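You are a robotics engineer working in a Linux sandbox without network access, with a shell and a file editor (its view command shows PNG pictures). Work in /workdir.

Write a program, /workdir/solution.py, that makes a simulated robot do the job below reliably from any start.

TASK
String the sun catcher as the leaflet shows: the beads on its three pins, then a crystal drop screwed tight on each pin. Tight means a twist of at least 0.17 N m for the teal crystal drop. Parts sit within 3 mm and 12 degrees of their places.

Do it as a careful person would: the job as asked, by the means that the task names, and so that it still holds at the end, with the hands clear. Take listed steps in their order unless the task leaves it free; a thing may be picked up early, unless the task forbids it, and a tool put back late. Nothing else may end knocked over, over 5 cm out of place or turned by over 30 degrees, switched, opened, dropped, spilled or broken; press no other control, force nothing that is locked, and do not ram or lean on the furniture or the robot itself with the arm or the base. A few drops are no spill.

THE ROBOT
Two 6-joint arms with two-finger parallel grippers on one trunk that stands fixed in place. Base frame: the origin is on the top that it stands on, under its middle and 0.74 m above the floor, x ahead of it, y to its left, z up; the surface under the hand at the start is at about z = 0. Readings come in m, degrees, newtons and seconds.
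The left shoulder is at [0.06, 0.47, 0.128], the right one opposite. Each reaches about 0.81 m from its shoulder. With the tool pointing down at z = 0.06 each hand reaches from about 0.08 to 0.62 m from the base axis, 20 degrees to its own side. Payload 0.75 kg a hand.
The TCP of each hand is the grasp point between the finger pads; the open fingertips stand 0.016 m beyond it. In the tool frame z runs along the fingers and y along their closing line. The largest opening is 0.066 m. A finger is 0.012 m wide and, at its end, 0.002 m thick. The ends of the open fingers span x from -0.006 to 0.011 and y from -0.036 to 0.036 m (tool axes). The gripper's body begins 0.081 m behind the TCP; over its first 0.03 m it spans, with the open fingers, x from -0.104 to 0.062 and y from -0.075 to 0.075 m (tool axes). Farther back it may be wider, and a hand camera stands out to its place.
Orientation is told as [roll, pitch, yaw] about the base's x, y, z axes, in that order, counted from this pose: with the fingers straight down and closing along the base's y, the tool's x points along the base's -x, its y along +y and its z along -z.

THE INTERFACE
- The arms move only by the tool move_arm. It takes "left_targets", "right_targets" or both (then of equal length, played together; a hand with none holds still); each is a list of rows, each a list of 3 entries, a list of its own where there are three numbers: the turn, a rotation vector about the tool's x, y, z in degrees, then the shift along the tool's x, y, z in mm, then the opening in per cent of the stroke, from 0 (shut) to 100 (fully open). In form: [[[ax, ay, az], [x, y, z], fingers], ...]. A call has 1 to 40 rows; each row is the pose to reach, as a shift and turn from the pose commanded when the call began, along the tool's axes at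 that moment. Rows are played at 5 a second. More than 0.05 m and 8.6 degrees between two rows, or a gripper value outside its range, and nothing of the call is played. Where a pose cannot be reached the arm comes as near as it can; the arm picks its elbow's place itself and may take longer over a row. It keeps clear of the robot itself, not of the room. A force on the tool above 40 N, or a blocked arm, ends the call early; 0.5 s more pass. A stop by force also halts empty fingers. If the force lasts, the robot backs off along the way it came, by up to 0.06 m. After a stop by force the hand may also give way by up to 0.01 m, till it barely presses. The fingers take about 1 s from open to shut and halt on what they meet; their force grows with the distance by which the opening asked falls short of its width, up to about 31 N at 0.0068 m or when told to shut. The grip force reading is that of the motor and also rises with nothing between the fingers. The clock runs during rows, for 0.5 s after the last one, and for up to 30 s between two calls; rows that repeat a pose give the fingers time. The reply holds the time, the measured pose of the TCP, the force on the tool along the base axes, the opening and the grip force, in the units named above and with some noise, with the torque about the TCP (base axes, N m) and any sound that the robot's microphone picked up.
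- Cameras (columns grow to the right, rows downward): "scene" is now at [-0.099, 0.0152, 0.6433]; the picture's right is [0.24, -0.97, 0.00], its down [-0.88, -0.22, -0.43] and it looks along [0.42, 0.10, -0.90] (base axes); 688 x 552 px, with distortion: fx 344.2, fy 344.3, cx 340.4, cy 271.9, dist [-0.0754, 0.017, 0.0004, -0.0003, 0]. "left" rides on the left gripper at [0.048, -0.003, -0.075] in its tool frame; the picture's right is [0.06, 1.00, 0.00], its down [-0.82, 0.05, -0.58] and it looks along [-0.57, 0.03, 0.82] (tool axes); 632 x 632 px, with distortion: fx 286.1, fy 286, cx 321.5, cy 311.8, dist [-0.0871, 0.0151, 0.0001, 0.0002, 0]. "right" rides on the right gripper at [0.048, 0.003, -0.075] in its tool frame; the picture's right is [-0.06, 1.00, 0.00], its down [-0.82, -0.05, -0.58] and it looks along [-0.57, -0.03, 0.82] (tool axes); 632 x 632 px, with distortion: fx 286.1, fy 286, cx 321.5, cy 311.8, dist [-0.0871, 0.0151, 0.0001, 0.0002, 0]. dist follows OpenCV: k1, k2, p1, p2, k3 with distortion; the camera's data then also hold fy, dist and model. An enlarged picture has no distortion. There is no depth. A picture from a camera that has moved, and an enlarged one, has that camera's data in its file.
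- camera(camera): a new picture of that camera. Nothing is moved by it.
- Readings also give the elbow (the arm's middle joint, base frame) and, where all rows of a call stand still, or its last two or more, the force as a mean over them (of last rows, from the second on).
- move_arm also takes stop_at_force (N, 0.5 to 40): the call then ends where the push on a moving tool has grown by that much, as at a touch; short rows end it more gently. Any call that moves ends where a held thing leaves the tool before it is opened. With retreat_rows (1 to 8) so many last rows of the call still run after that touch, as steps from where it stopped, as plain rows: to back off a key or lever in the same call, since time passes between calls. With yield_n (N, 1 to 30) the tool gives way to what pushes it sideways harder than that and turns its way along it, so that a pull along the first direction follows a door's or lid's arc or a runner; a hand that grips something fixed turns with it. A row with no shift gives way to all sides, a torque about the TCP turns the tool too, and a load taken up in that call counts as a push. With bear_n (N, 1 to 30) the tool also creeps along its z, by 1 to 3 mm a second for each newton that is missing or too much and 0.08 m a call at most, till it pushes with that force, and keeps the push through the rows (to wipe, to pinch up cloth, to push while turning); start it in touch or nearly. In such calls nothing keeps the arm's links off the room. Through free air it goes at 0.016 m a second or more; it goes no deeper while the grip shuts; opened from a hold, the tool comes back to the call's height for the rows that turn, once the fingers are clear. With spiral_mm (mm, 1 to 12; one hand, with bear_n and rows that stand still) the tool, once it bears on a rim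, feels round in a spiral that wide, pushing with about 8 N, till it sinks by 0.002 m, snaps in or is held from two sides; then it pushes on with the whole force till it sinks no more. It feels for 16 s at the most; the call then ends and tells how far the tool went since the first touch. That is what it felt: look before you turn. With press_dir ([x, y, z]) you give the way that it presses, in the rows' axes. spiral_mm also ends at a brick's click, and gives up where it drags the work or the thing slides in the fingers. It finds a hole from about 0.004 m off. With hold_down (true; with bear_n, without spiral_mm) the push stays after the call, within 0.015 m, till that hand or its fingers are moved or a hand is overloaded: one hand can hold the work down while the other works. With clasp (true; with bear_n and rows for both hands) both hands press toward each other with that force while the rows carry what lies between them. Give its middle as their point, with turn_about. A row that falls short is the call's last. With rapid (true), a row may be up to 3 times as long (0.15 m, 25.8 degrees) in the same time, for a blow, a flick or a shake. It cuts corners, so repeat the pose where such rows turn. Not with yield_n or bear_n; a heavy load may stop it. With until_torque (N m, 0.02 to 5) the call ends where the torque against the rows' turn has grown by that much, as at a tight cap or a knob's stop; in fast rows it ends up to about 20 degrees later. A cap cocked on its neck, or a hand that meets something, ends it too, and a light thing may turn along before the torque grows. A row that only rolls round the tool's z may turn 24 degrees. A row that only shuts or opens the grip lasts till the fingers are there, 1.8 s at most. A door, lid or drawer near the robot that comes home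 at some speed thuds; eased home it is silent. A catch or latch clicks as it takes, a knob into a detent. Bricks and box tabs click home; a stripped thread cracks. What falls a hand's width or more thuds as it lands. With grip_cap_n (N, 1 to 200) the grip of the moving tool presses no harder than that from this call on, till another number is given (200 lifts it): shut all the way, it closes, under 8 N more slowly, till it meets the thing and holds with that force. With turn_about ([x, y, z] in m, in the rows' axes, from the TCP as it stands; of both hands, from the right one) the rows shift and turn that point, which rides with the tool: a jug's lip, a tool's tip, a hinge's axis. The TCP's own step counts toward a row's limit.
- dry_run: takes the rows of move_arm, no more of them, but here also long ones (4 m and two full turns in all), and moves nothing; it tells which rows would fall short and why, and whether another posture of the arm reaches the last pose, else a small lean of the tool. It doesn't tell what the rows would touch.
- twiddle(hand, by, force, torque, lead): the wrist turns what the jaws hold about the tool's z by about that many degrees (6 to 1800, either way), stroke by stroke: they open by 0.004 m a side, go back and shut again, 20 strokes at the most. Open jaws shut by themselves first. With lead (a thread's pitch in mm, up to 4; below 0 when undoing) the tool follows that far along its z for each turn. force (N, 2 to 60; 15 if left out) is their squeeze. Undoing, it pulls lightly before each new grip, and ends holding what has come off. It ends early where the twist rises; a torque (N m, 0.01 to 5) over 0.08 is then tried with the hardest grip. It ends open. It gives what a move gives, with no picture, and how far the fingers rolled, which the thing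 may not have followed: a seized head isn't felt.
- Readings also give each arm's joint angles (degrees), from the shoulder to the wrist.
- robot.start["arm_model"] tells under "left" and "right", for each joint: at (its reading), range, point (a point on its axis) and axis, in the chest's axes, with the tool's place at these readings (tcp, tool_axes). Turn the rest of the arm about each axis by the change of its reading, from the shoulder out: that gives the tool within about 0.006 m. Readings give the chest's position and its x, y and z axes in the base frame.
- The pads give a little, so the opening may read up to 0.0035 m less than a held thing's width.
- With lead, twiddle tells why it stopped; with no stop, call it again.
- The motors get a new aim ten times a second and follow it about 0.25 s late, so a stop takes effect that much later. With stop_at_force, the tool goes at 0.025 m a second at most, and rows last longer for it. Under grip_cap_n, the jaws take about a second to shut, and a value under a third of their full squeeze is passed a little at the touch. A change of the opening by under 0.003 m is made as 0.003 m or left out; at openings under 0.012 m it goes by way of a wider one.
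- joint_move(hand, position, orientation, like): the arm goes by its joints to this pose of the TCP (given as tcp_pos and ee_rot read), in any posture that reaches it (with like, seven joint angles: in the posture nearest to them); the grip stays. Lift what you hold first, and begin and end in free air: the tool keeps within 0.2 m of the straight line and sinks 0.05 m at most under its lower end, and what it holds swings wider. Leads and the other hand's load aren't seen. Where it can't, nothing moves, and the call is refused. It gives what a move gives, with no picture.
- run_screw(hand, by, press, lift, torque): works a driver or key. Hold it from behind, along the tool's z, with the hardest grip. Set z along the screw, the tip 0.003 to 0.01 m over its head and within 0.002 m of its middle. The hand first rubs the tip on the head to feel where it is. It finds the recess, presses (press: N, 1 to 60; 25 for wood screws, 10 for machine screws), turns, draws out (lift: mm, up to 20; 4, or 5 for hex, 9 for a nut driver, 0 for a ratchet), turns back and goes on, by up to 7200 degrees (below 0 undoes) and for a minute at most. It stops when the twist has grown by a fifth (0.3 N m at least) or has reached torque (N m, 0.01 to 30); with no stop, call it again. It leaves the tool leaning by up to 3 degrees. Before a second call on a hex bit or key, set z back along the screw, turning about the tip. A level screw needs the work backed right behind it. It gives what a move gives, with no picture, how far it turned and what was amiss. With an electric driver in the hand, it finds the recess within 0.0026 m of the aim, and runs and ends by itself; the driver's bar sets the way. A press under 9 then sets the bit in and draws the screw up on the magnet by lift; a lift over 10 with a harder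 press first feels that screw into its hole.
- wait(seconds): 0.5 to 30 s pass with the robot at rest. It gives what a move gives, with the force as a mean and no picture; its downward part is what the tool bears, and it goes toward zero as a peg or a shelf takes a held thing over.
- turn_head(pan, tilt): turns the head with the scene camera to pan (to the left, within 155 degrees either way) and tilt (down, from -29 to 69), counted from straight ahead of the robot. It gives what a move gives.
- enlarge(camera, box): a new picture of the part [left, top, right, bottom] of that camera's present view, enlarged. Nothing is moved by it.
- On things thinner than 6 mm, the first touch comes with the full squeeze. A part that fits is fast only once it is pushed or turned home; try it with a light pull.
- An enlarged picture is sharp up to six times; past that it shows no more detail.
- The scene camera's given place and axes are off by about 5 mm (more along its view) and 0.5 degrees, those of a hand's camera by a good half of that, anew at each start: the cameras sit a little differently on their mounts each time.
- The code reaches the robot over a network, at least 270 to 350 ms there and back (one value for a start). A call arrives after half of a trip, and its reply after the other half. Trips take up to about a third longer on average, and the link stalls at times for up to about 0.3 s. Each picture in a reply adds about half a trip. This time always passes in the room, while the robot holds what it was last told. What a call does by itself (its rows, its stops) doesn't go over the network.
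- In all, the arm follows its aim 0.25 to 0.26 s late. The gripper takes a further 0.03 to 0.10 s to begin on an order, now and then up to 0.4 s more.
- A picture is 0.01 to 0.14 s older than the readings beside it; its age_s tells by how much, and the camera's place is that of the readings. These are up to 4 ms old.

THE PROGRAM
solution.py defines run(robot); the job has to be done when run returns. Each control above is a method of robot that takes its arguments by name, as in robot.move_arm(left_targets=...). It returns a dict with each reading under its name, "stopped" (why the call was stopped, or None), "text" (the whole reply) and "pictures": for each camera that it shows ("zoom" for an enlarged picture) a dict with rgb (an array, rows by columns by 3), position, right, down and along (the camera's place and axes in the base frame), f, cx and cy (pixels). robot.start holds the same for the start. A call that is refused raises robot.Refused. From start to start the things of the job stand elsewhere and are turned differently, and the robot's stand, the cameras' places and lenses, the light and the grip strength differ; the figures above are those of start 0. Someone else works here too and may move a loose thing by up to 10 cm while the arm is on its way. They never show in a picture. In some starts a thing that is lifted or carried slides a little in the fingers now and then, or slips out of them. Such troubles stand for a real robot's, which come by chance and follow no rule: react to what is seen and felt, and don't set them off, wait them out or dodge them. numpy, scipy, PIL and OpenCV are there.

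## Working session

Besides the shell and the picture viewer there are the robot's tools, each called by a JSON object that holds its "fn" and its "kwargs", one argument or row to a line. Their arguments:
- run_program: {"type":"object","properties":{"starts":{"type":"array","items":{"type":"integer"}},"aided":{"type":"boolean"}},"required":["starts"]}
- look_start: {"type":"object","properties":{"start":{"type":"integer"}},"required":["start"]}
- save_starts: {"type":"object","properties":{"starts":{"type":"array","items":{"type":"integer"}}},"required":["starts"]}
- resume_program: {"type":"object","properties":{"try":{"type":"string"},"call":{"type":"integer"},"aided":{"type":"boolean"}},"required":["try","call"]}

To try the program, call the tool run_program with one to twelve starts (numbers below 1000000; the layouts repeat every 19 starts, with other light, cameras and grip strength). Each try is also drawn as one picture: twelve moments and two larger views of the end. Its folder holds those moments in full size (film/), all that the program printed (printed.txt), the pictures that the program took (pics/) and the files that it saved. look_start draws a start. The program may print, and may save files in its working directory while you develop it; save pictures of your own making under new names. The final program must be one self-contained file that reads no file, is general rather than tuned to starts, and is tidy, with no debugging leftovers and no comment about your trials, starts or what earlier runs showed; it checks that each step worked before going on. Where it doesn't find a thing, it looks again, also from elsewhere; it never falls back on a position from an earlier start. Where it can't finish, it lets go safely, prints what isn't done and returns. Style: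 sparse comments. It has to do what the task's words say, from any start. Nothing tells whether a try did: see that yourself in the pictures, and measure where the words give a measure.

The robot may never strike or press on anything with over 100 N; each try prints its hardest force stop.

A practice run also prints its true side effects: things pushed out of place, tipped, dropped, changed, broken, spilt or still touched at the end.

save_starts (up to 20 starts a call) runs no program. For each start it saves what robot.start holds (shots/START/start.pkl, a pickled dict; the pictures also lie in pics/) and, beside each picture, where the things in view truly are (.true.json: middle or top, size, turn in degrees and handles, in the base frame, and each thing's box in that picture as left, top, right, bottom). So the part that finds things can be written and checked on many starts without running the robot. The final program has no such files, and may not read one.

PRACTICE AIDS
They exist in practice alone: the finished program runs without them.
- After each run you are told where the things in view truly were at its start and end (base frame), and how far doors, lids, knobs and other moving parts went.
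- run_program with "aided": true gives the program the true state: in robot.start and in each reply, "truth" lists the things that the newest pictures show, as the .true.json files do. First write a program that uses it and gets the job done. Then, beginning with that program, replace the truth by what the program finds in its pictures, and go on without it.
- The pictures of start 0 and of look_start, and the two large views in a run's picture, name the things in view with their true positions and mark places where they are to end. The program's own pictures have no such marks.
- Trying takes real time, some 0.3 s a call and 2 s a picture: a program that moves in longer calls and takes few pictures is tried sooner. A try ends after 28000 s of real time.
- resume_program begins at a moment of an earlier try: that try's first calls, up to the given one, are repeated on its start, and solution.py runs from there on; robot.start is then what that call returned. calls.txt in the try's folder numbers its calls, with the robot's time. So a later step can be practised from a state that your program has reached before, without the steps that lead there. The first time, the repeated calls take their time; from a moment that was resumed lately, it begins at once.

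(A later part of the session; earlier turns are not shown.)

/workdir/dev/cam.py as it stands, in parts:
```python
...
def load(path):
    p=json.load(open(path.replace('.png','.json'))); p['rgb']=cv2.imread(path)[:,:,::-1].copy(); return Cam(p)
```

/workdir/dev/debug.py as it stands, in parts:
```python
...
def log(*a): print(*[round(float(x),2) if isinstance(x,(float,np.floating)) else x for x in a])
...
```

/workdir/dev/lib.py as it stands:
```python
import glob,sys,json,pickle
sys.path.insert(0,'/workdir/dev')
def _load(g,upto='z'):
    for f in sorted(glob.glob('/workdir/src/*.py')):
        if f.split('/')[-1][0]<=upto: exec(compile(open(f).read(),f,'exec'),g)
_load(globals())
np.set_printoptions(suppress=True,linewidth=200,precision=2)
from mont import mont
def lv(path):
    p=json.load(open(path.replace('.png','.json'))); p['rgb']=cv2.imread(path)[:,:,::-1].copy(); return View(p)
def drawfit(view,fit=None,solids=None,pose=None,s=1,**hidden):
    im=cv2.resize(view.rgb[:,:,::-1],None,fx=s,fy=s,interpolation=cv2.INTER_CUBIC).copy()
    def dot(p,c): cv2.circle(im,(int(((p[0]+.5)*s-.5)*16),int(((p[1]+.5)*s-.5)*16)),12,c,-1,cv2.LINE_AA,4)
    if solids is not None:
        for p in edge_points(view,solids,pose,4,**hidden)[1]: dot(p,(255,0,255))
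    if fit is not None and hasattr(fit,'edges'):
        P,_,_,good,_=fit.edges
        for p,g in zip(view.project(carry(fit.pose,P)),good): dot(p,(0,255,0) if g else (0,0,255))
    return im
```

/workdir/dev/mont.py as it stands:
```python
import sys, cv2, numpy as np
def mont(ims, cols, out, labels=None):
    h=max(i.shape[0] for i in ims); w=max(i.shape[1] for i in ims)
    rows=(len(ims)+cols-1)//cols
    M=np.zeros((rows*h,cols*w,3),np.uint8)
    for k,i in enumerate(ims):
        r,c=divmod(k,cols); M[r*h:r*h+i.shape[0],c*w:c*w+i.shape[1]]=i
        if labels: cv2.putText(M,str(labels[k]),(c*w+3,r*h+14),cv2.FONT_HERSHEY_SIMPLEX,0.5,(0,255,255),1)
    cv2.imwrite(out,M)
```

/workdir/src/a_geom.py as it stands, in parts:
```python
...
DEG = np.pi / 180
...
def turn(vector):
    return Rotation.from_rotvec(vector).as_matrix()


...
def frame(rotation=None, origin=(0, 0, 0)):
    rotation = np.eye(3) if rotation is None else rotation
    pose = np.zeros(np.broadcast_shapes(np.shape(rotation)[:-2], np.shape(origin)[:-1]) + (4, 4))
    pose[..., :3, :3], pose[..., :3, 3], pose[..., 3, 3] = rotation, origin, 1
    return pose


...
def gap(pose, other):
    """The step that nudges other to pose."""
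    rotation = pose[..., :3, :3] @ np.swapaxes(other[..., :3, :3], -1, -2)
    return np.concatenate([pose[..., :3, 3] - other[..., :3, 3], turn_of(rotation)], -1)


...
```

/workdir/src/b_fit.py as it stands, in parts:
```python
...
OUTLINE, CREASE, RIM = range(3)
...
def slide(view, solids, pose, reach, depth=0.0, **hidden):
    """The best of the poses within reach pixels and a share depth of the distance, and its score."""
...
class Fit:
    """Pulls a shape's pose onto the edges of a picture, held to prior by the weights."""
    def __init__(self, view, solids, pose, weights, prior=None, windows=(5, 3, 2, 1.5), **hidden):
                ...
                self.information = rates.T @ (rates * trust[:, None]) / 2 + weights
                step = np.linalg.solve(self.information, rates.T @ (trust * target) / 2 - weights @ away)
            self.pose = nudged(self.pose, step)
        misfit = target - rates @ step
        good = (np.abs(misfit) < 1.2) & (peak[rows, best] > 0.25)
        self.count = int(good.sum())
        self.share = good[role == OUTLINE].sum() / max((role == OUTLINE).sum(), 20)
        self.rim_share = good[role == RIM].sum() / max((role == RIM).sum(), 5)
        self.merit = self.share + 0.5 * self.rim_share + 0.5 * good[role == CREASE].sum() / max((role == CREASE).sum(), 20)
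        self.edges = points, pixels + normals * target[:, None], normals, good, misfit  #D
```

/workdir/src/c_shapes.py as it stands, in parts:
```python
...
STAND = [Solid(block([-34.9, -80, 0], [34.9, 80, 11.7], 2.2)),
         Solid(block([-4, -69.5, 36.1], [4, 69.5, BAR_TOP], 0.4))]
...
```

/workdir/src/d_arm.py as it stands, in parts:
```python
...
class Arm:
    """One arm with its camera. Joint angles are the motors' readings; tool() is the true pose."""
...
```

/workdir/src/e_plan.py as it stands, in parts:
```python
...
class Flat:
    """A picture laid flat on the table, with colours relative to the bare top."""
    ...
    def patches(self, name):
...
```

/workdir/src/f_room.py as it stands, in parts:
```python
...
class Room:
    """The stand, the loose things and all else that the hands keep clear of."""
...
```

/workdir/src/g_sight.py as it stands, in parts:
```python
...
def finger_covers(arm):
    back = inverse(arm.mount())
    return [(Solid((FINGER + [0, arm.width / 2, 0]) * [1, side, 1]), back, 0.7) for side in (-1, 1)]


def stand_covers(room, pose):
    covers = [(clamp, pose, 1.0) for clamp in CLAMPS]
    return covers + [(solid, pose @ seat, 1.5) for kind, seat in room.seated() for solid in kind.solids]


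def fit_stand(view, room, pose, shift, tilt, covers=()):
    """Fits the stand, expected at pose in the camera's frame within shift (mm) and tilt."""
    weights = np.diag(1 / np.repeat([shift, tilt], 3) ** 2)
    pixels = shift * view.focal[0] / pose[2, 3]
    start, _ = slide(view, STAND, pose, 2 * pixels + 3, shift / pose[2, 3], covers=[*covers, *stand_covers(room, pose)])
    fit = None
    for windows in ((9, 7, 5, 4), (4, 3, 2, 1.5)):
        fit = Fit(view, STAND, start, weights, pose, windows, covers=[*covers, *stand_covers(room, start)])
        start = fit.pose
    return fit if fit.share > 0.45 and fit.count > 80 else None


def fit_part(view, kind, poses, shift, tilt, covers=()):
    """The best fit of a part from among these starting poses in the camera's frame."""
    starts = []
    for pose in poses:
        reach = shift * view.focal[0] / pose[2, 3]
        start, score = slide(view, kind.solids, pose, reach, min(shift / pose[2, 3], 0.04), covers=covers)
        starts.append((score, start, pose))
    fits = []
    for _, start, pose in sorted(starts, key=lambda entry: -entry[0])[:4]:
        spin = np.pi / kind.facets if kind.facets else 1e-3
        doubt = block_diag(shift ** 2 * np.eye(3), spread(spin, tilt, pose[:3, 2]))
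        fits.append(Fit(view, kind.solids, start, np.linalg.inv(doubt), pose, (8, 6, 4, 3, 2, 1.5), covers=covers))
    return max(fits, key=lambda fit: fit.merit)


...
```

```bash
cd /workdir; sed -i "s/; print('\\\\n'\*3+'.'\*2500)/; print(' '*2500)/" dev/debug.py; grep -v '^\.\.\.' runs/007_start1/printed.txt | cut -c1-700; ls runs/007_start1; cat > dev/fits.py <<'E'
import sys,cv2; sys.path.insert(0,'/workdir/dev')
from mont import mont
import glob
d=glob.glob(f'/workdir/runs/{int(sys.argv[1]):03d}_*')[0]; ns=[]
for a in sys.argv[2:]:
    ns+=list(range(int(a.split('-')[0]),int(a.split('-')[-1])+1))
s=400 if len(ns)>4 else 560
mont([cv2.resize(cv2.imread(f'{d}/fit{n:03d}.jpg'),(s,s),interpolation=cv2.INTER_AREA) for n in ns],min(4,len(ns)) if len(ns)!=4 else 2,'/workdir/view/a.png')
E
```

```text
  # 1 head sh 0.75 rim 0.00 m 0.75 n 446 [ 2.6 -2.9 -5.9] [-3.4  3.2  2.4]
map [259.5 117.6] [array([448.9, -33. , 499.9, 392.4]), array([ 445.5, -643.3,  450.5, -309. ])] [('teal', 311, 370), ('teal', 257, 379), ('teal', 176, -130), ('red', 328, -347), ('red', 75, 128), ('orange', 253, -440), ('orange', 228, 235), ('orange', 227, -468), ('orange', 212, -287), ('green', 374, 372), ('green', 311, -90), ('green', 254, 276), ('green', 212, -342), ('blue', 417, 156), ('blue', 278, 456), ('blue', 266, -126), ('purple', 329, -286), ('purple', 319, -2), ('purple', 272, -289), ('purple', 211, -3), ('gold', 266, -19), ('gold', 162, 335), ('gold', 110, -35), ('white', 381, 80), ('white', 363, 208), ('white', 336, 108), ('white', 273, -348), ('white', 237, -63), ('black', 371
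cal left 0 [0. 0. 0. 0. 0. 0. 0. 0. 0. 0.] [0. 0. 0.] [0. 0. 0.] [259.5 117.6]
cal left 0 [0. 0. 0. 0. 0. 0. 0. 0. 0. 0.] [0. 0. 0.] [0. 0. 0.] [259.5 117.6]
  # 2 stand sh 0.91 rim 0.00 m 0.91 n 587 [-1.7  2.  -5.8] [-2.7  1.1  1.3]
cal left 1 [-0.7 -0.5  0.7  2.2 -1.4  3.7  0.2 -0.3 -0.   0. ] [-1.3  2.2  0.6] [ 0.1  0.1 -0.1] [241.1 107.6]
  # 3 stand sh 0.85 rim 0.00 m 0.85 n 509 [0.6 3.6 7.9] [ 0.5 -0.4 -0.6]
cal left 2 [-0.6 -0.3  0.4  2.8 -1.   3.5  0.2 -0.3  0.   0.1] [ 3.4  1.6 -1. ] [ 0.2 -0.3 -0. ] [234.9 106.4]
  # 4 stand sh 0.86 rim 0.00 m 0.86 n 533 [-0.5 -1.4 -1.9] [-0.   0.4  0.3]
cal left 3 [-0.7  0.2 -0.   3.  -0.8  3.3  0.1 -0.2  0.4  0.1] [ 2.4  2.5 -0.5] [ 0.4 -0.2 -0.1] [236.1 104.3]
  # 5 stand sh 0.89 rim 0.00 m 0.89 n 619 [-0.7  0.6 -2.4] [ 0.6 -0.7  0.1]
cal left 4 [-0.7 -0.1  0.3  3.  -1.   3.4 -0.3  0.   0.9  0. ] [ 2.7  2.  -0.5] [ 0.3 -0.3 -0.1] [236.4 103.8]
  # 6 stand sh 0.84 rim 0.00 m 0.84 n 553 [ 1.   1.2 -4.2] [2.  1.3 1.4]
cal left 5 [-0.7 -0.1  0.4  2.9 -1.2  3.5 -0.5  0.2  1.6  0.2] [ 3.5  2.5 -0.2] [ 0.4 -0.5 -0.1] [236.8 102.3]
  # 7 stand sh 0.87 rim 0.00 m 0.87 n 508 [-1.4 -2.6  4.6] [-0.2  0.2  0.1]
cal left 6 [-0.7  0.2  0.7  2.9 -1.1  3.4  0.1  0.3  0.9  0.1] [ 2.6  3.  -1.4] [ 0.5 -0.3 -0.1] [236.1 105.1]
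map [236.1 105.1] [array([419.6, -45.6, 470.3, 377.3]), array([ 424. , -655.7,  424. , -321.5])] [('teal', 286, 356), ('teal', 233, 366), ('teal', 154, -143), ('red', 305, -360), ('red', 52, 116), ('orange', 231, -454), ('orange', 205, 223), ('orange', 189, -300), ('green', 347, 358), ('green', 287, -103), ('green', 229, 263), ('green', 190, -356), ('blue', 390, 143), ('blue', 253, 442), ('blue', 243, -139), ('purple', 306, -299), ('purple', 295, -15), ('purple', 250, -302), ('purple', 188, -16), ('gold', 243, -31), ('gold', 138, 323), ('gold', 88, -47), ('white', 356, 67), ('white', 337, 195), ('white', 311, 95), ('white', 251, -361), ('white', 214, -76), ('black', 346, 236)]
plan gold 0.03 [  62.7  -27.1  150.5   -2.9   57.  -136.4]
inspect gold [138.8 323.5   8. ] [array([139.2, 326.2,   8. ])]
  # 8 gold sh 0.96 rim 1.00 m 1.57 n 206 [ 1.4 -0.1  3.6] [-0.1 -0.3 -0.2]
 at [135.8 325.2   2.6] tilt 0.27
plan gold inf [ 42.  -12.5 143.1  13.9  69.3  28.9]
inspect gold [135.8 325.2   2.6] [array([136.1, 328.9,   8. ])]
  # 9 gold sh 0.14 rim 0.29 m 0.46 n 59 [ 0.7 -3.9  5.7] [25.5 29.2  6.2]
Traceback (most recent call last):
  File "solution.py", line 1222, in run
    try: _run(robot)
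         ~~~~^^^^^^^
  File "solution.py", line 1196, in run
    job.string(0,kind,job.fetch(kind))
                      ~~~~~~~~~^^^^^^
  File "solution.py", line 1143, in fetch
    fresh = self.inspect(arm, thing)
  File "solution.py", line 1073, in inspect
    raise Trouble(f"a {thing.name} part is not made out")
<run_path>.Trouble: a gold part is not made out




calls.txt
film
film.png
fit001.jpg
fit002.jpg
fit003.jpg
fit004.jpg
fit005.jpg
fit006.jpg
fit007.jpg
fit008.jpg
fit009.jpg
log.pkl
pics
printed.txt
solution.py
```

```bash
cd /workdir; python3 dev/fits.py 7 1 2 6 8; ls runs/007_start1/pics | grep png | tr '\n' ' '
```

```text
000_left.png 000_right.png 000_scene.png 005_scene.png 006_zoom.png 009_left.png 011_left.png 015_left.png 016_zoom.png 019_zoom.png 025_zoom.png 028_zoom.png 032_zoom.png 036_zoom.png 038_zoom.png 041_zoom.png 043_left.png 045_zoom.png 048_left.png 049_zoom.png 
```

View /workdir/view/a.png

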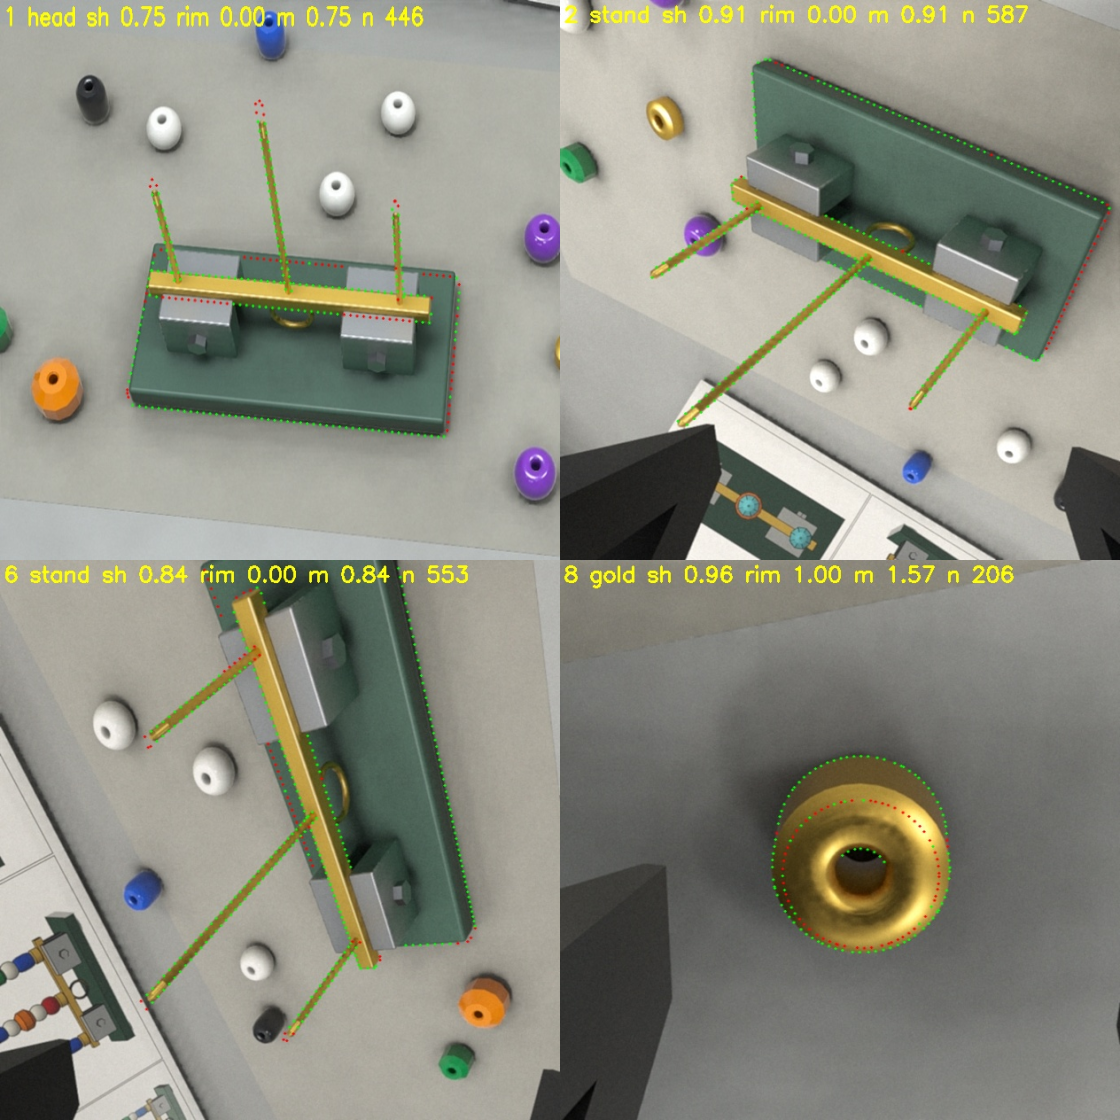

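```bash
cd /workdir; python3 - <<'E'
s=open('src/g_sight.py').read()
a=s.index('def fit_stand'); b=s.index('def fit_part')
s=s[:a]+'''def fit_stand(view, room, pose, shift, tilt, covers=()):
    """Fits the stand, expected at pose in the camera's frame within shift (mm) and tilt."""
    weights = np.diag(1 / np.repeat([shift, tilt], 3) ** 2)
    reach = 2 * shift * view.focal[0] / pose[2, 3] + 3
    steps = np.arange(-2, 3) * 0.8 * tilt if tilt > 0.6 * DEG else np.array([-1, 0, 1]) * tilt
    start, starts = pose, []
    for axis in (2, 1, 0, 2, 1):
        covered = [*covers, *stand_covers(room, start)]
        tries = [slide(view, STAND, start @ frame(turn(step * np.eye(3)[axis])), reach, shift / pose[2, 3], covers=covered)
                 for step in steps * (0.5 if len(starts) > 2 * len(steps) else 1)]
        starts += tries
        start = max(tries, key=lambda entry: entry[1])[0]
        reach = min(reach, 10)
    covered = [*covers, *stand_covers(room, start)]
    fits = [Fit(view, STAND, start, weights, pose, (4, 3, 2, 1.5), covers=covered)
            for start, _ in sorted(starts, key=lambda entry: -entry[1])[:10:2]]
    fit = max(fits, key=lambda fit: fit.merit)
    return fit if fit.share > 0.55 and fit.count > 80 else None


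'''+s[b:]
open('src/g_sight.py','w').write(s)
s=open('src/b_fit.py').read()
a=s.index("        self.merit = self.share"); b=s.index("        self.edges = points,")
s=s[:a]+'''        close = peak[rows, best] * np.exp(-0.5 * misfit ** 2)
        self.merit = sum(worth * close[role == part].sum() / max((role == part).sum(), least)
                         for part, worth, least in ((OUTLINE, 1, 20), (CREASE, 0.5, 40), (RIM, 0.4, 5)))
'''+s[b:]
open('src/b_fit.py','w').write(s)
E
cat >> dev/lib.py <<'E'
def rundir(n): return glob.glob(f'/workdir/runs/{int(n):03d}_*')[0]
def runfits(n):
    d=rundir(n); L=pickle.load(open(d+'/log.pkl','rb')); F=[f for f in sorted(glob.glob(d+'/pics/*.png'),key=lambda f:int(f.split('/')[-1].split('_')[0])) if '/000_' not in f]
    for f in L['fits']: f['file']=F[f['pic']-1]
    return L
class _R: pass
def arms(start):
    r=_R(); r.start=pickle.load(open(f'/workdir/shots/{start}/start.pkl','rb')); return Arm(r,'left'),Arm(r,'right')
E
cat > dev/t2.py <<'E'
from lib import *
import time
L=runfits(7); A,B=arms(1); A.width=66
for f in L['fits'][:7]:
    v=lv(f['file']); t=time.time(); head=f['tag']=='head'; fit=fit_stand(v,Room(),f['guess'],*((10,1.5*DEG) if head else (6,2*DEG) if f['n']<5 else (3,.8*DEG)),[] if head else finger_covers(A)); g=gap(fit.pose,f['pose'])
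    print(f['n'],round(fit.share,2),round(fit.merit,2),g[:3],g[3:]/DEG,round(time.time()-t,2))
ims=[]
for n in('009','011'):
    v=lv(f'runs/007_start1/pics/{n}_left.png'); F=Flat(v,v.told); print([(cv2.minAreaRect(h),a) for h,a in F.patches('plate') if a>300]); ims.append(v.rgb[:,:,::-1])
mont(ims,2,'view/a.png')
E
python3 dev/t2.py
```

```text
1 0.89 0.83 [-1.61 -1.91  9.94] [ 3.59 -1.17 -0.12] 0.27
2 0.91 0.81 [-0.01 -0.02  0.05] [-0.01 -0.02 -0.  ] 0.42
3 0.85 0.79 [ 0.    0.   -0.01] [-0. -0.  0.] 0.37
4 0.86 0.81 [0. 0. 0.] [-0.  0. -0.] 0.44
5 0.89 0.85 [ 0.  0. -0.] [-0. -0.  0.] 0.33
6 0.93 0.86 [-1.14 -1.89  4.96] [-1.87 -1.11 -1.21] 0.34
7 0.88 0.83 [-0.    0.02 -0.05] [0.04 0.07 0.03] 0.3
[(((467.4233093261719, 707.657958984375), (80.02848052978516, 13.935924530029297), 75.67728424072266), 1044.53125), (((481.0333557128906, 529.3080444335938), (68.12081909179688, 104.27609252929688), 56.575191497802734), 4933.59375), (((287.7218017578125, 630.5486450195312), (62.1911506652832, 20.08580780029297), 86.42366790771484), 700.0), (((250.9875946044922, 629.8302001953125), (39.52679443359375, 18.266950607299805), 40.815086364746094), 350.0)]
[(((481.3623962402344, 509.04132080078125), (182.46591186523438, 106.60607147216797), 73.3007583618164), 20260.9375), (((278.19000244140625, 629.6248168945312), (60.60637283325195, 22.607770919799805), 85.42607879638672), 1356.25), (((268.8770751953125, 699.1475219726562), (43.728763580322266, 53.506622314453125), 84.80557250976562), 1014.0625), (((246.03195190429688, 629.46337890625), (48.058258056640625, 17.33812713623047), 86.05481719970703), 607.03125)]
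```

View /workdir/view/a.png

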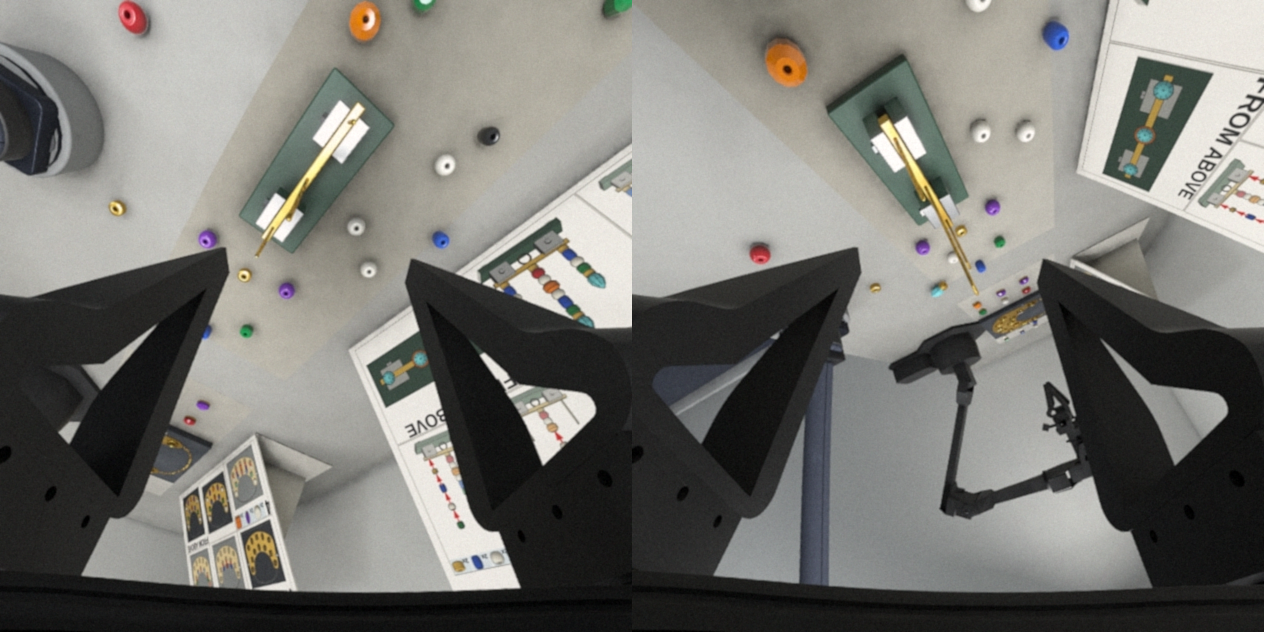

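```bash
cd /workdir; ls; ls src dev runs; wc -l src/*.py
```

```text
__pycache__
dev
pics
runs
shots
solution.py
src
start0
view
dev:
base0.py
beads0.py
build.sh
cal0.py
cam.py
col0.py
debug.py
exp1.py
exp2.py
exp3.py
exp4.py
finger0.py
fits.py
hand0.py
kin0.py
lag0.py
lag1.py
lib.py
logs.py
mont.py
sfm0.py
shape0.py
stand0.py
stand1.py
stand_par.pkl
t2.py
t_arm.py
t_flat.py
top0.py
y_left.pkl
y_right.pkl

runs:
002_start1
003_start1
004_start1
005_start1
006_start1
007_start1

src:
a_geom.py
b_fit.py
c_shapes.py
d_arm.py
e_plan.py
f_room.py
g_sight.py
h_job.py
   92 src/a_geom.py
  232 src/b_fit.py
   56 src/c_shapes.py
  200 src/d_arm.py
  102 src/e_plan.py
  129 src/f_room.py
  101 src/g_sight.py
  283 src/h_job.py
 1195 total
```

```bash
cd /workdir; cat src/a_geom.py src/b_fit.py src/c_shapes.py
```

```text
"""Strings the sun catcher. Lengths are in mm, angles in radians unless named otherwise."""
import cv2
import numpy as np
from scipy.linalg import block_diag
from scipy.optimize import least_squares
from scipy.spatial import ConvexHull
from scipy.spatial.transform import Rotation

DEG = np.pi / 180
UP = np.array([0.0, 0.0, 1.0])
DOWNWARD = np.diag([-1.0, 1.0, -1.0])


# ---------------------------------------------------------------- geometry

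def turn(vector):
    return Rotation.from_rotvec(vector).as_matrix()


def turn_of(matrix):
    return Rotation.from_matrix(matrix).as_rotvec()


def frame(rotation=None, origin=(0, 0, 0)):
    rotation = np.eye(3) if rotation is None else rotation
    pose = np.zeros(np.broadcast_shapes(np.shape(rotation)[:-2], np.shape(origin)[:-1]) + (4, 4))
    pose[..., :3, :3], pose[..., :3, 3], pose[..., 3, 3] = rotation, origin, 1
    return pose


def inverse(pose):
    return np.linalg.inv(pose)


def carry(pose, points):
    points = np.asarray(points, float)
    if points.ndim == 1:
        return pose[..., :3, :3] @ points + pose[..., :3, 3]
    return points @ np.swapaxes(pose[..., :3, :3], -1, -2) + pose[..., None, :3, 3]


def shifted(pose, shift):
    return frame(pose[..., :3, :3], pose[..., :3, 3] + shift)


def nudged(pose, step):
    return frame(turn(step[..., 3:]) @ pose[..., :3, :3], pose[..., :3, 3] + step[..., :3])


def gap(pose, other):
    """The step that nudges other to pose."""
    rotation = pose[..., :3, :3] @ np.swapaxes(other[..., :3, :3], -1, -2)
    return np.concatenate([pose[..., :3, 3] - other[..., :3, 3], turn_of(rotation)], -1)


def length(vector):
    return np.linalg.norm(vector, axis=-1)


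def unit(vector):
    return vector / np.linalg.norm(vector, axis=-1, keepdims=True)


def angle(a, b):
    return np.arctan2(np.linalg.norm(np.cross(a, b)), np.dot(a, b))


def swing(a, b):
    """The least rotation that takes direction a to direction b."""
    axis = np.cross(a, b)
    if np.linalg.norm(axis) < 1e-9:
        axis = np.cross(a, [0.3, 0.5, 0.8])
    return turn(unit(axis) * angle(a, b))


def squared(matrix):
    u, _, v = np.linalg.svd(np.asarray(matrix, float))
    return u @ v


def pointing_down(yaw, lean=0.0, cant=0.0):
    """Tool orientation; a positive lean tips the hand's camera side toward the table."""
    angles = np.stack(np.broadcast_arrays(yaw, cant, -np.asarray(lean)), -1)
    return Rotation.from_euler("ZXY", angles).as_matrix() @ DOWNWARD


def spread(along, across, axis):
    """A covariance with one deviation along the axis and another across it."""
    part = np.outer(axis, axis) / np.dot(axis, axis)
    return along ** 2 * part + across ** 2 * (np.eye(3) - part)


# ---------------------------------------------------------------- fitting shapes to pictures

OUTLINE, CREASE, RIM = range(3)


class View:
    """A picture and its lens. Points are given in the camera's frame."""

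    def __init__(self, picture):
        self.rgb = np.asarray(picture["rgb"])
        self.focal = np.array([picture["f"], picture.get("fy", picture["f"])], float)
        self.centre = np.array([picture["cx"], picture["cy"]], float)
        self.dist = np.array(picture.get("dist", np.zeros(5)), float)
        axes = np.array([picture["right"], picture["down"], picture["along"]]).T
        self.told = frame(squared(axes), 1000 * np.array(picture["position"]))
        self.size = np.array(self.rgb.shape[1::-1])
        self._tones = None

    def _bend(self, flat):
        k1, k2, p1, p2, k3 = self.dist
        x, y = flat[..., 0], flat[..., 1]
        r = x * x + y * y
        gain = 1 + r * (k1 + r * (k2 + r * k3))
        return np.stack([x * gain + 2 * p1 * x * y + p2 * (r + 2 * x * x),
                         y * gain + p1 * (r + 2 * y * y) + 2 * p2 * x * y], -1)

    def project(self, points):
        points = np.asarray(points, float)
        flat = points[..., :2] / np.maximum(points[..., 2:], 1e-3)
        return self._bend(np.clip(flat, -3, 3)) * self.focal + self.centre

    def rays(self, pixels):
        bent = (np.asarray(pixels, float) - self.centre) / self.focal
        flat = bent.copy()
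        for _ in range(12):
            flat += bent - self._bend(flat)
        return np.concatenate([flat, np.ones_like(flat[..., :1])], -1)

    def shows(self, pixels, margin=0):
        return np.all((pixels >= margin) & (pixels <= self.size - 1 - margin), -1)

    def tones(self):
        if self._tones is None:
            logs = cv2.GaussianBlur(np.log(self.rgb.astype(np.float32) + 25), (0, 0), 0.9)
            light = logs.mean(2, keepdims=True)
            self._tones = np.concatenate([light, 1.3 * (logs - light)], 2)
        return self._tones


def sample(image, pixels):
    pixels = np.asarray(pixels, np.float32)
    return cv2.remap(image, pixels[..., 0], pixels[..., 1], cv2.INTER_LINEAR,
                     borderMode=cv2.BORDER_REPLICATE)


class Solid:
    """A convex body. Edges sharper than crease show as lines, the others only in outline."""

    def __init__(self, points, crease=np.pi):
        self.points = np.asarray(points, float)
        hull = ConvexHull(self.points)
        self.planes = np.unique(hull.equations.round(6), axis=0)
        face, corner = np.nonzero(hull.neighbors > np.arange(len(hull.simplices))[:, None])
        ends = np.stack([hull.simplices[face, (corner + k) % 3] for k in (1, 2)], 1)
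        normals = np.stack([hull.equations[face, :3], hull.equations[hull.neighbors[face, corner], :3]], 1)
        bend = np.arccos(np.clip((normals[:, 0] * normals[:, 1]).sum(1), -1, 1))
        real = bend > 0.01
        self.ends, self.normals, self.sharp = self.points[ends[real]], normals[real], bend[real] > crease
        self.rim = np.zeros(len(self.ends), bool)

    def bored(self, radius, height, sides, sharp):
        """Adds the rim of a hole in the face at this height."""
        corners = ring(radius, height, sides)
        ends = np.stack([corners, np.roll(corners, -1, 0)], 1)
        face = np.tile(np.sign(height) * UP, (sides, 1))
        wall = face if sharp else 0.15 * face - unit(ends.mean(1) * [1, 1, 0])
        self.ends = np.concatenate([self.ends, ends])
        self.normals = np.concatenate([self.normals, np.stack([face, wall], 1)])
        self.sharp = np.r_[self.sharp, np.full(sides, sharp)]
        self.rim = np.r_[self.rim, np.ones(sides, bool)]
        return self

    def edges(self, eye):
        facing = (self.normals * (eye - self.ends.mean(1))[:, None]).sum(2) > 0
        outline = facing[:, 0] != facing[:, 1]
        seen = (outline | self.sharp & facing.any(1)) & (facing[:, 0] | ~self.rim)
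        return self.ends[seen], np.where(self.rim, RIM, np.where(outline, OUTLINE, CREASE))[seen]

    def hides(self, eye, points, margin=0.0):
        """Which points lie behind or in this body, seen from eye."""
        normals = self.planes[:, :3]
        room = margin - self.planes[:, 3] - normals @ eye
        rate = (points - eye) @ normals.T
        reach = room / np.where(np.abs(rate) < 1e-9, 1e-9, rate)
        enter = np.where(rate < 0, reach, 0).max(1)
        return enter < np.minimum(np.where(rate >= 0, reach, np.inf).min(1), 1)


def ring(radius, height, sides, phase=0.0):
    a = phase + np.arange(sides) * 2 * np.pi / sides
    return np.stack([radius * np.cos(a), radius * np.sin(a), np.full(sides, float(height))], 1)


def lathe(profile, sides):
    return np.concatenate([ring(r, z, sides) for r, z in profile])


def block(low, high, bevel=0.0):
    low, high = np.array(low, float), np.array(high, float)
    signs = np.array([[x, y, z] for x in (-1, 1) for y in (-1, 1) for z in (-1, 1)])
    core = (low + high) / 2 + signs * ((high - low) / 2 - bevel)
    if not bevel:
        return core
    ways = np.vstack([np.eye(3), (1 - np.eye(3)) / np.sqrt(2)])
    return np.concatenate([core + bevel * signs * way for way in ways])


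def edge_points(view, solids, pose, spacing, covers=(), keep=None):
    """Points along the visible edges (in the shape's frame), their pixels, normals and role."""
    eye = inverse(pose)[:3, 3]
    found = []
    for solid in solids:
        ends, role = solid.edges(eye)
        pixels = view.project(carry(pose, ends))
        spans = length(pixels[:, 1] - pixels[:, 0])
        total = np.cumsum(spans)
        at = np.arange(spacing / 2, total[-1], max(spacing, total[-1] / 1500))
        edge = np.searchsorted(total, at)
        along = ends[edge, 1] - ends[edge, 0]
        points = ends[edge, 1] - along * ((total[edge] - at) / spans[edge])[:, None]
        free = np.ones(len(points), bool)
        for other in solids:
            if other is not solid:
                free &= ~other.hides(eye, points + 0.4 * unit(eye - points), 0.05)
        found.append((points[free], unit(along[free]), role[edge][free]))
    points, along, role = (np.concatenate(part) for part in zip(*found))
    seen = carry(pose, points)
    pixels = view.project(seen)
    free = view.shows(pixels, 4) & (seen[:, 2] > 5)
    for solid, place, margin in covers:
        back = inverse(place)
        free &= ~solid.hides(back[:3, 3], carry(back, seen), margin)
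    if keep is not None:
        free &= keep(seen)
    way = unit(view.project(carry(pose, points[free] + 0.01 * along[free])) - pixels[free])
    return points[free], pixels[free], way[:, ::-1] * [1, -1], role[free]


def edge_strength(view, pixels, normals, reach):
    """How much of a sharp edge lies at each whole step along the normals."""
    steps = np.arange(-reach - 5, reach + 6)
    line = pixels[:, None] + normals[:, None] * steps[:, None]
    side = normals[:, None, ::-1] * [1, -1]
    tones = sum(sample(view.tones(), line + k * side) for k in (-2, -1, 0, 1, 2)) / 5
    slope = (tones[:, 2:] - tones[:, :-2]) / 2
    strength = np.linalg.norm(slope, axis=2)
    return np.maximum(strength[:, 4:-4] - np.minimum(strength[:, :-8], strength[:, 8:]), 0)


def pixel_rates(view, pose, points, normals):
    """How far each edge point moves along its normal for each part of a nudge."""
    arms = points @ pose[:3, :3].T
    seen = arms + pose[:3, 3]
    base = view.project(seen)
    rate = np.stack([((view.project(seen + 0.01 * e) - base) * normals).sum(1) for e in np.eye(3)], 1) / 0.01
    return np.hstack([rate, np.cross(arms, rate)])


def saturated(strength):
    return strength ** 2 / (strength ** 2 + 0.012 ** 2)


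def slide(view, solids, pose, reach, depth=0.0, **hidden):
    """The best of the poses within reach pixels and a share depth of the distance, and its score."""
    points, pixels, normals, _ = edge_points(view, solids, pose, 6, **hidden)
    if len(points) < 12:
        return pose, 0.0
    rates = pixel_rates(view, pose, points, normals)[:, :3]
    origin = pose[:3, 3]
    stride = max(1.5, reach / 12)
    swell = np.abs(rates @ origin).max() * depth
    far = int(1.5 * reach + swell + 3)
    table = cv2.GaussianBlur(saturated(edge_strength(view, pixels, normals, far)), (0, 0), 0.6 * stride, sigmaY=0.01)
    across = np.linspace(-reach, reach, 2 * int(reach / stride) + 1) * origin[2] / view.focal[0]
    deeper = np.linspace(-depth, depth, 2 * int(swell / stride) + 1) if swell >= stride else [0.0]
    u, v, d = (g.ravel() for g in np.meshgrid(across, across, deeper))
    steps = np.c_[u, v, 0 * u] + d[:, None] * origin
    index = np.clip(np.rint(steps @ rates.T).astype(int) + far, 0, 2 * far)
    score = table[np.arange(len(points)), index].mean(1)
    return shifted(pose, steps[score.argmax()]), float(score.max())


class Fit:
    """Pulls a shape's pose onto the edges of a picture, held to prior by the weights."""

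    def __init__(self, view, solids, pose, weights, prior=None, windows=(5, 3, 2, 1.5), **hidden):
        prior = pose if prior is None else prior
        self.pose, self.information = pose, weights
        self.share = self.rim_share = self.count = self.merit = 0
        for window in windows:
            points, pixels, normals, role = edge_points(view, solids, self.pose, 4, **hidden)
            if len(points) < 20:
                return
            reach = int(2.5 * window) + 2
            strength = edge_strength(view, pixels, normals, reach)
            offsets = np.arange(-reach, reach + 1)
            peak = np.zeros_like(strength)
            inner = strength[:, 1:-1]
            peak[:, 1:-1] = saturated(inner) * (inner >= strength[:, :-2]) * (inner > strength[:, 2:])
            rates = pixel_rates(view, self.pose, points, normals)
            away, step, rows = gap(self.pose, prior), np.zeros(6), np.arange(len(points))
            for _ in range(4):
                moved = rates @ step
                best = (peak * np.exp(-0.5 * ((offsets - moved[:, None]) / window) ** 2)).argmax(1)
                best = np.clip(best, 1, 2 * reach - 1)
                a, b, c = (strength[rows, best + k] for k in (-1, 0, 1))
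                target = offsets[best] + np.clip(0.5 * (a - c) / np.minimum(a - 2 * b + c, -1e-9), -0.5, 0.5)
                trust = peak[rows, best] / (1 + ((target - moved) / (0.5 * window)) ** 2)
                self.information = rates.T @ (rates * trust[:, None]) / 2 + weights
                step = np.linalg.solve(self.information, rates.T @ (trust * target) / 2 - weights @ away)
            self.pose = nudged(self.pose, step)
        misfit = target - rates @ step
        good = (np.abs(misfit) < 1.2) & (peak[rows, best] > 0.25)
        self.count = int(good.sum())
        self.share = good[role == OUTLINE].sum() / max((role == OUTLINE).sum(), 20)
        self.rim_share = good[role == RIM].sum() / max((role == RIM).sum(), 5)
        close = peak[rows, best] * np.exp(-0.5 * misfit ** 2)
        self.merit = sum(worth * close[role == part].sum() / max((role == part).sum(), least)
                         for part, worth, least in ((OUTLINE, 1, 20), (CREASE, 0.5, 40), (RIM, 0.4, 5)))
        self.edges = points, pixels + normals * target[:, None], normals, good, misfit  #D



# ---------------------------------------------------------------- the kit

class Kind:
    """A kind of part. Its frame lies in its middle, with z along the hole."""

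    def __init__(self, name, solids, facets=0):
        self.name, self.solids, self.facets = name, solids, facets
        self.points = np.concatenate([solid.points for solid in solids])
        self.half = -self.points[:, 2].min()
        self.radius = length(self.points[:, :2]).max()
        self.width = 2 * self.radius * (np.cos(np.pi / facets) if facets else 1)
        self.bulk = length(self.points).max()

    def resting(self, rotation):
        """The height of its middle when it lies on the table like this."""
        return -(self.points @ rotation[2]).min()


def bead(name, profile, mouth, facets=0):
    both = [(r, -z) for r, z in profile if z > 0] + profile
    solid = Solid(lathe(both, facets or 36), 0.2 if facets else 0.75)
    for sign in (1, -1):
        solid.bored(mouth[0], sign * mouth[1], facets or 24, bool(facets))
    return Kind(name, [solid], facets)


def arc(radius, half):
    return [(radius * np.cos(a), radius * np.sin(a)) for a in np.linspace(0, np.arcsin(half / radius), 7)]


GOLD = bead("gold", [(8, 3.8), (7, 5)], (2.4, 4.5))
RED = bead("red", arc(10, 8.5), (2.25, 7.6))
WHITE = bead("white", arc(9, 7.5), (2.23, 6.5))
ORANGE = bead("orange", [(12, 4.5), (7, 9.5)], (3.1, 9.5), 12)
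BLUE = bead("blue", [(8.5, 0), (8.4, 2.5), (8, 5), (7.2, 7.5), (5.9, 10)], (2.3, 9.1))
GREEN = bead("green", [(9, 4.5), (6, 7.5)], (3.1, 7.5), 12)
DROP = Kind("teal", [Solid(lathe([(7.2, -18.5), (7.7, -18), (7.7, -10.3), (7.2, -9.8)], 32)),
                     Solid(lathe([(6.4, -9.8), (10, -4.6), (10, 4.35), (5.5, 13.3), (0.8, 18.3)], 8), 0.15)], 8)
KINDS = {kind.name: kind for kind in (GOLD, RED, WHITE, ORANGE, BLUE, GREEN, DROP)}

BAR_TOP = 43.0
TIPS = np.array([[0, 0, 160.4], [0, 55, 109.3], [0, -55, 109.3]])
STRINGS = ([GOLD, RED, WHITE, ORANGE, WHITE, BLUE, GREEN], [GOLD, BLUE, WHITE, GREEN], [GOLD, BLUE, WHITE, GREEN])
STAND = [Solid(block([-34.9, -80, 0], [34.9, 80, 11.7], 2.2)),
         Solid(block([-4, -69.5, 36.1], [4, 69.5, BAR_TOP], 0.4))]
STAND += [Solid(lathe([(1.4, BAR_TOP - 0.3), (1.4, z - 1), (0.9, z)], 16) + [x, y, 0]) for x, y, z in TIPS]
CLAMPS = [Solid(block([-16, y - 17.7, 11], [16, y + 17.7, 38])) for y in (-45, 45)]

FINGERTIP = 16.0
FINGER = np.array([[-3, 0, 16], [7.5, 0, 16], [-3, 2, 16], [7.5, 2, 16], [-28, 0, -48], [31, 0, -48],
                   [-28, 26, -48], [31, 26, -48], [-24, 0, -66], [24, 0, -66], [-24, 26, -66], [24, 26, -66]])
FINGER_PLANES = Solid(FINGER).planes
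HAND_BOXES = np.array([[[-27, -75, -100], [27, 75, -66]], [[26, -12, -92], [62, 12, -68]],
                       [[-106, -23, -132], [-58, 23, -88]], [[-60, -25, -150], [24, 25, -98]],
                       [[-42, -42, -235], [42, 42, -140]]], float)
```

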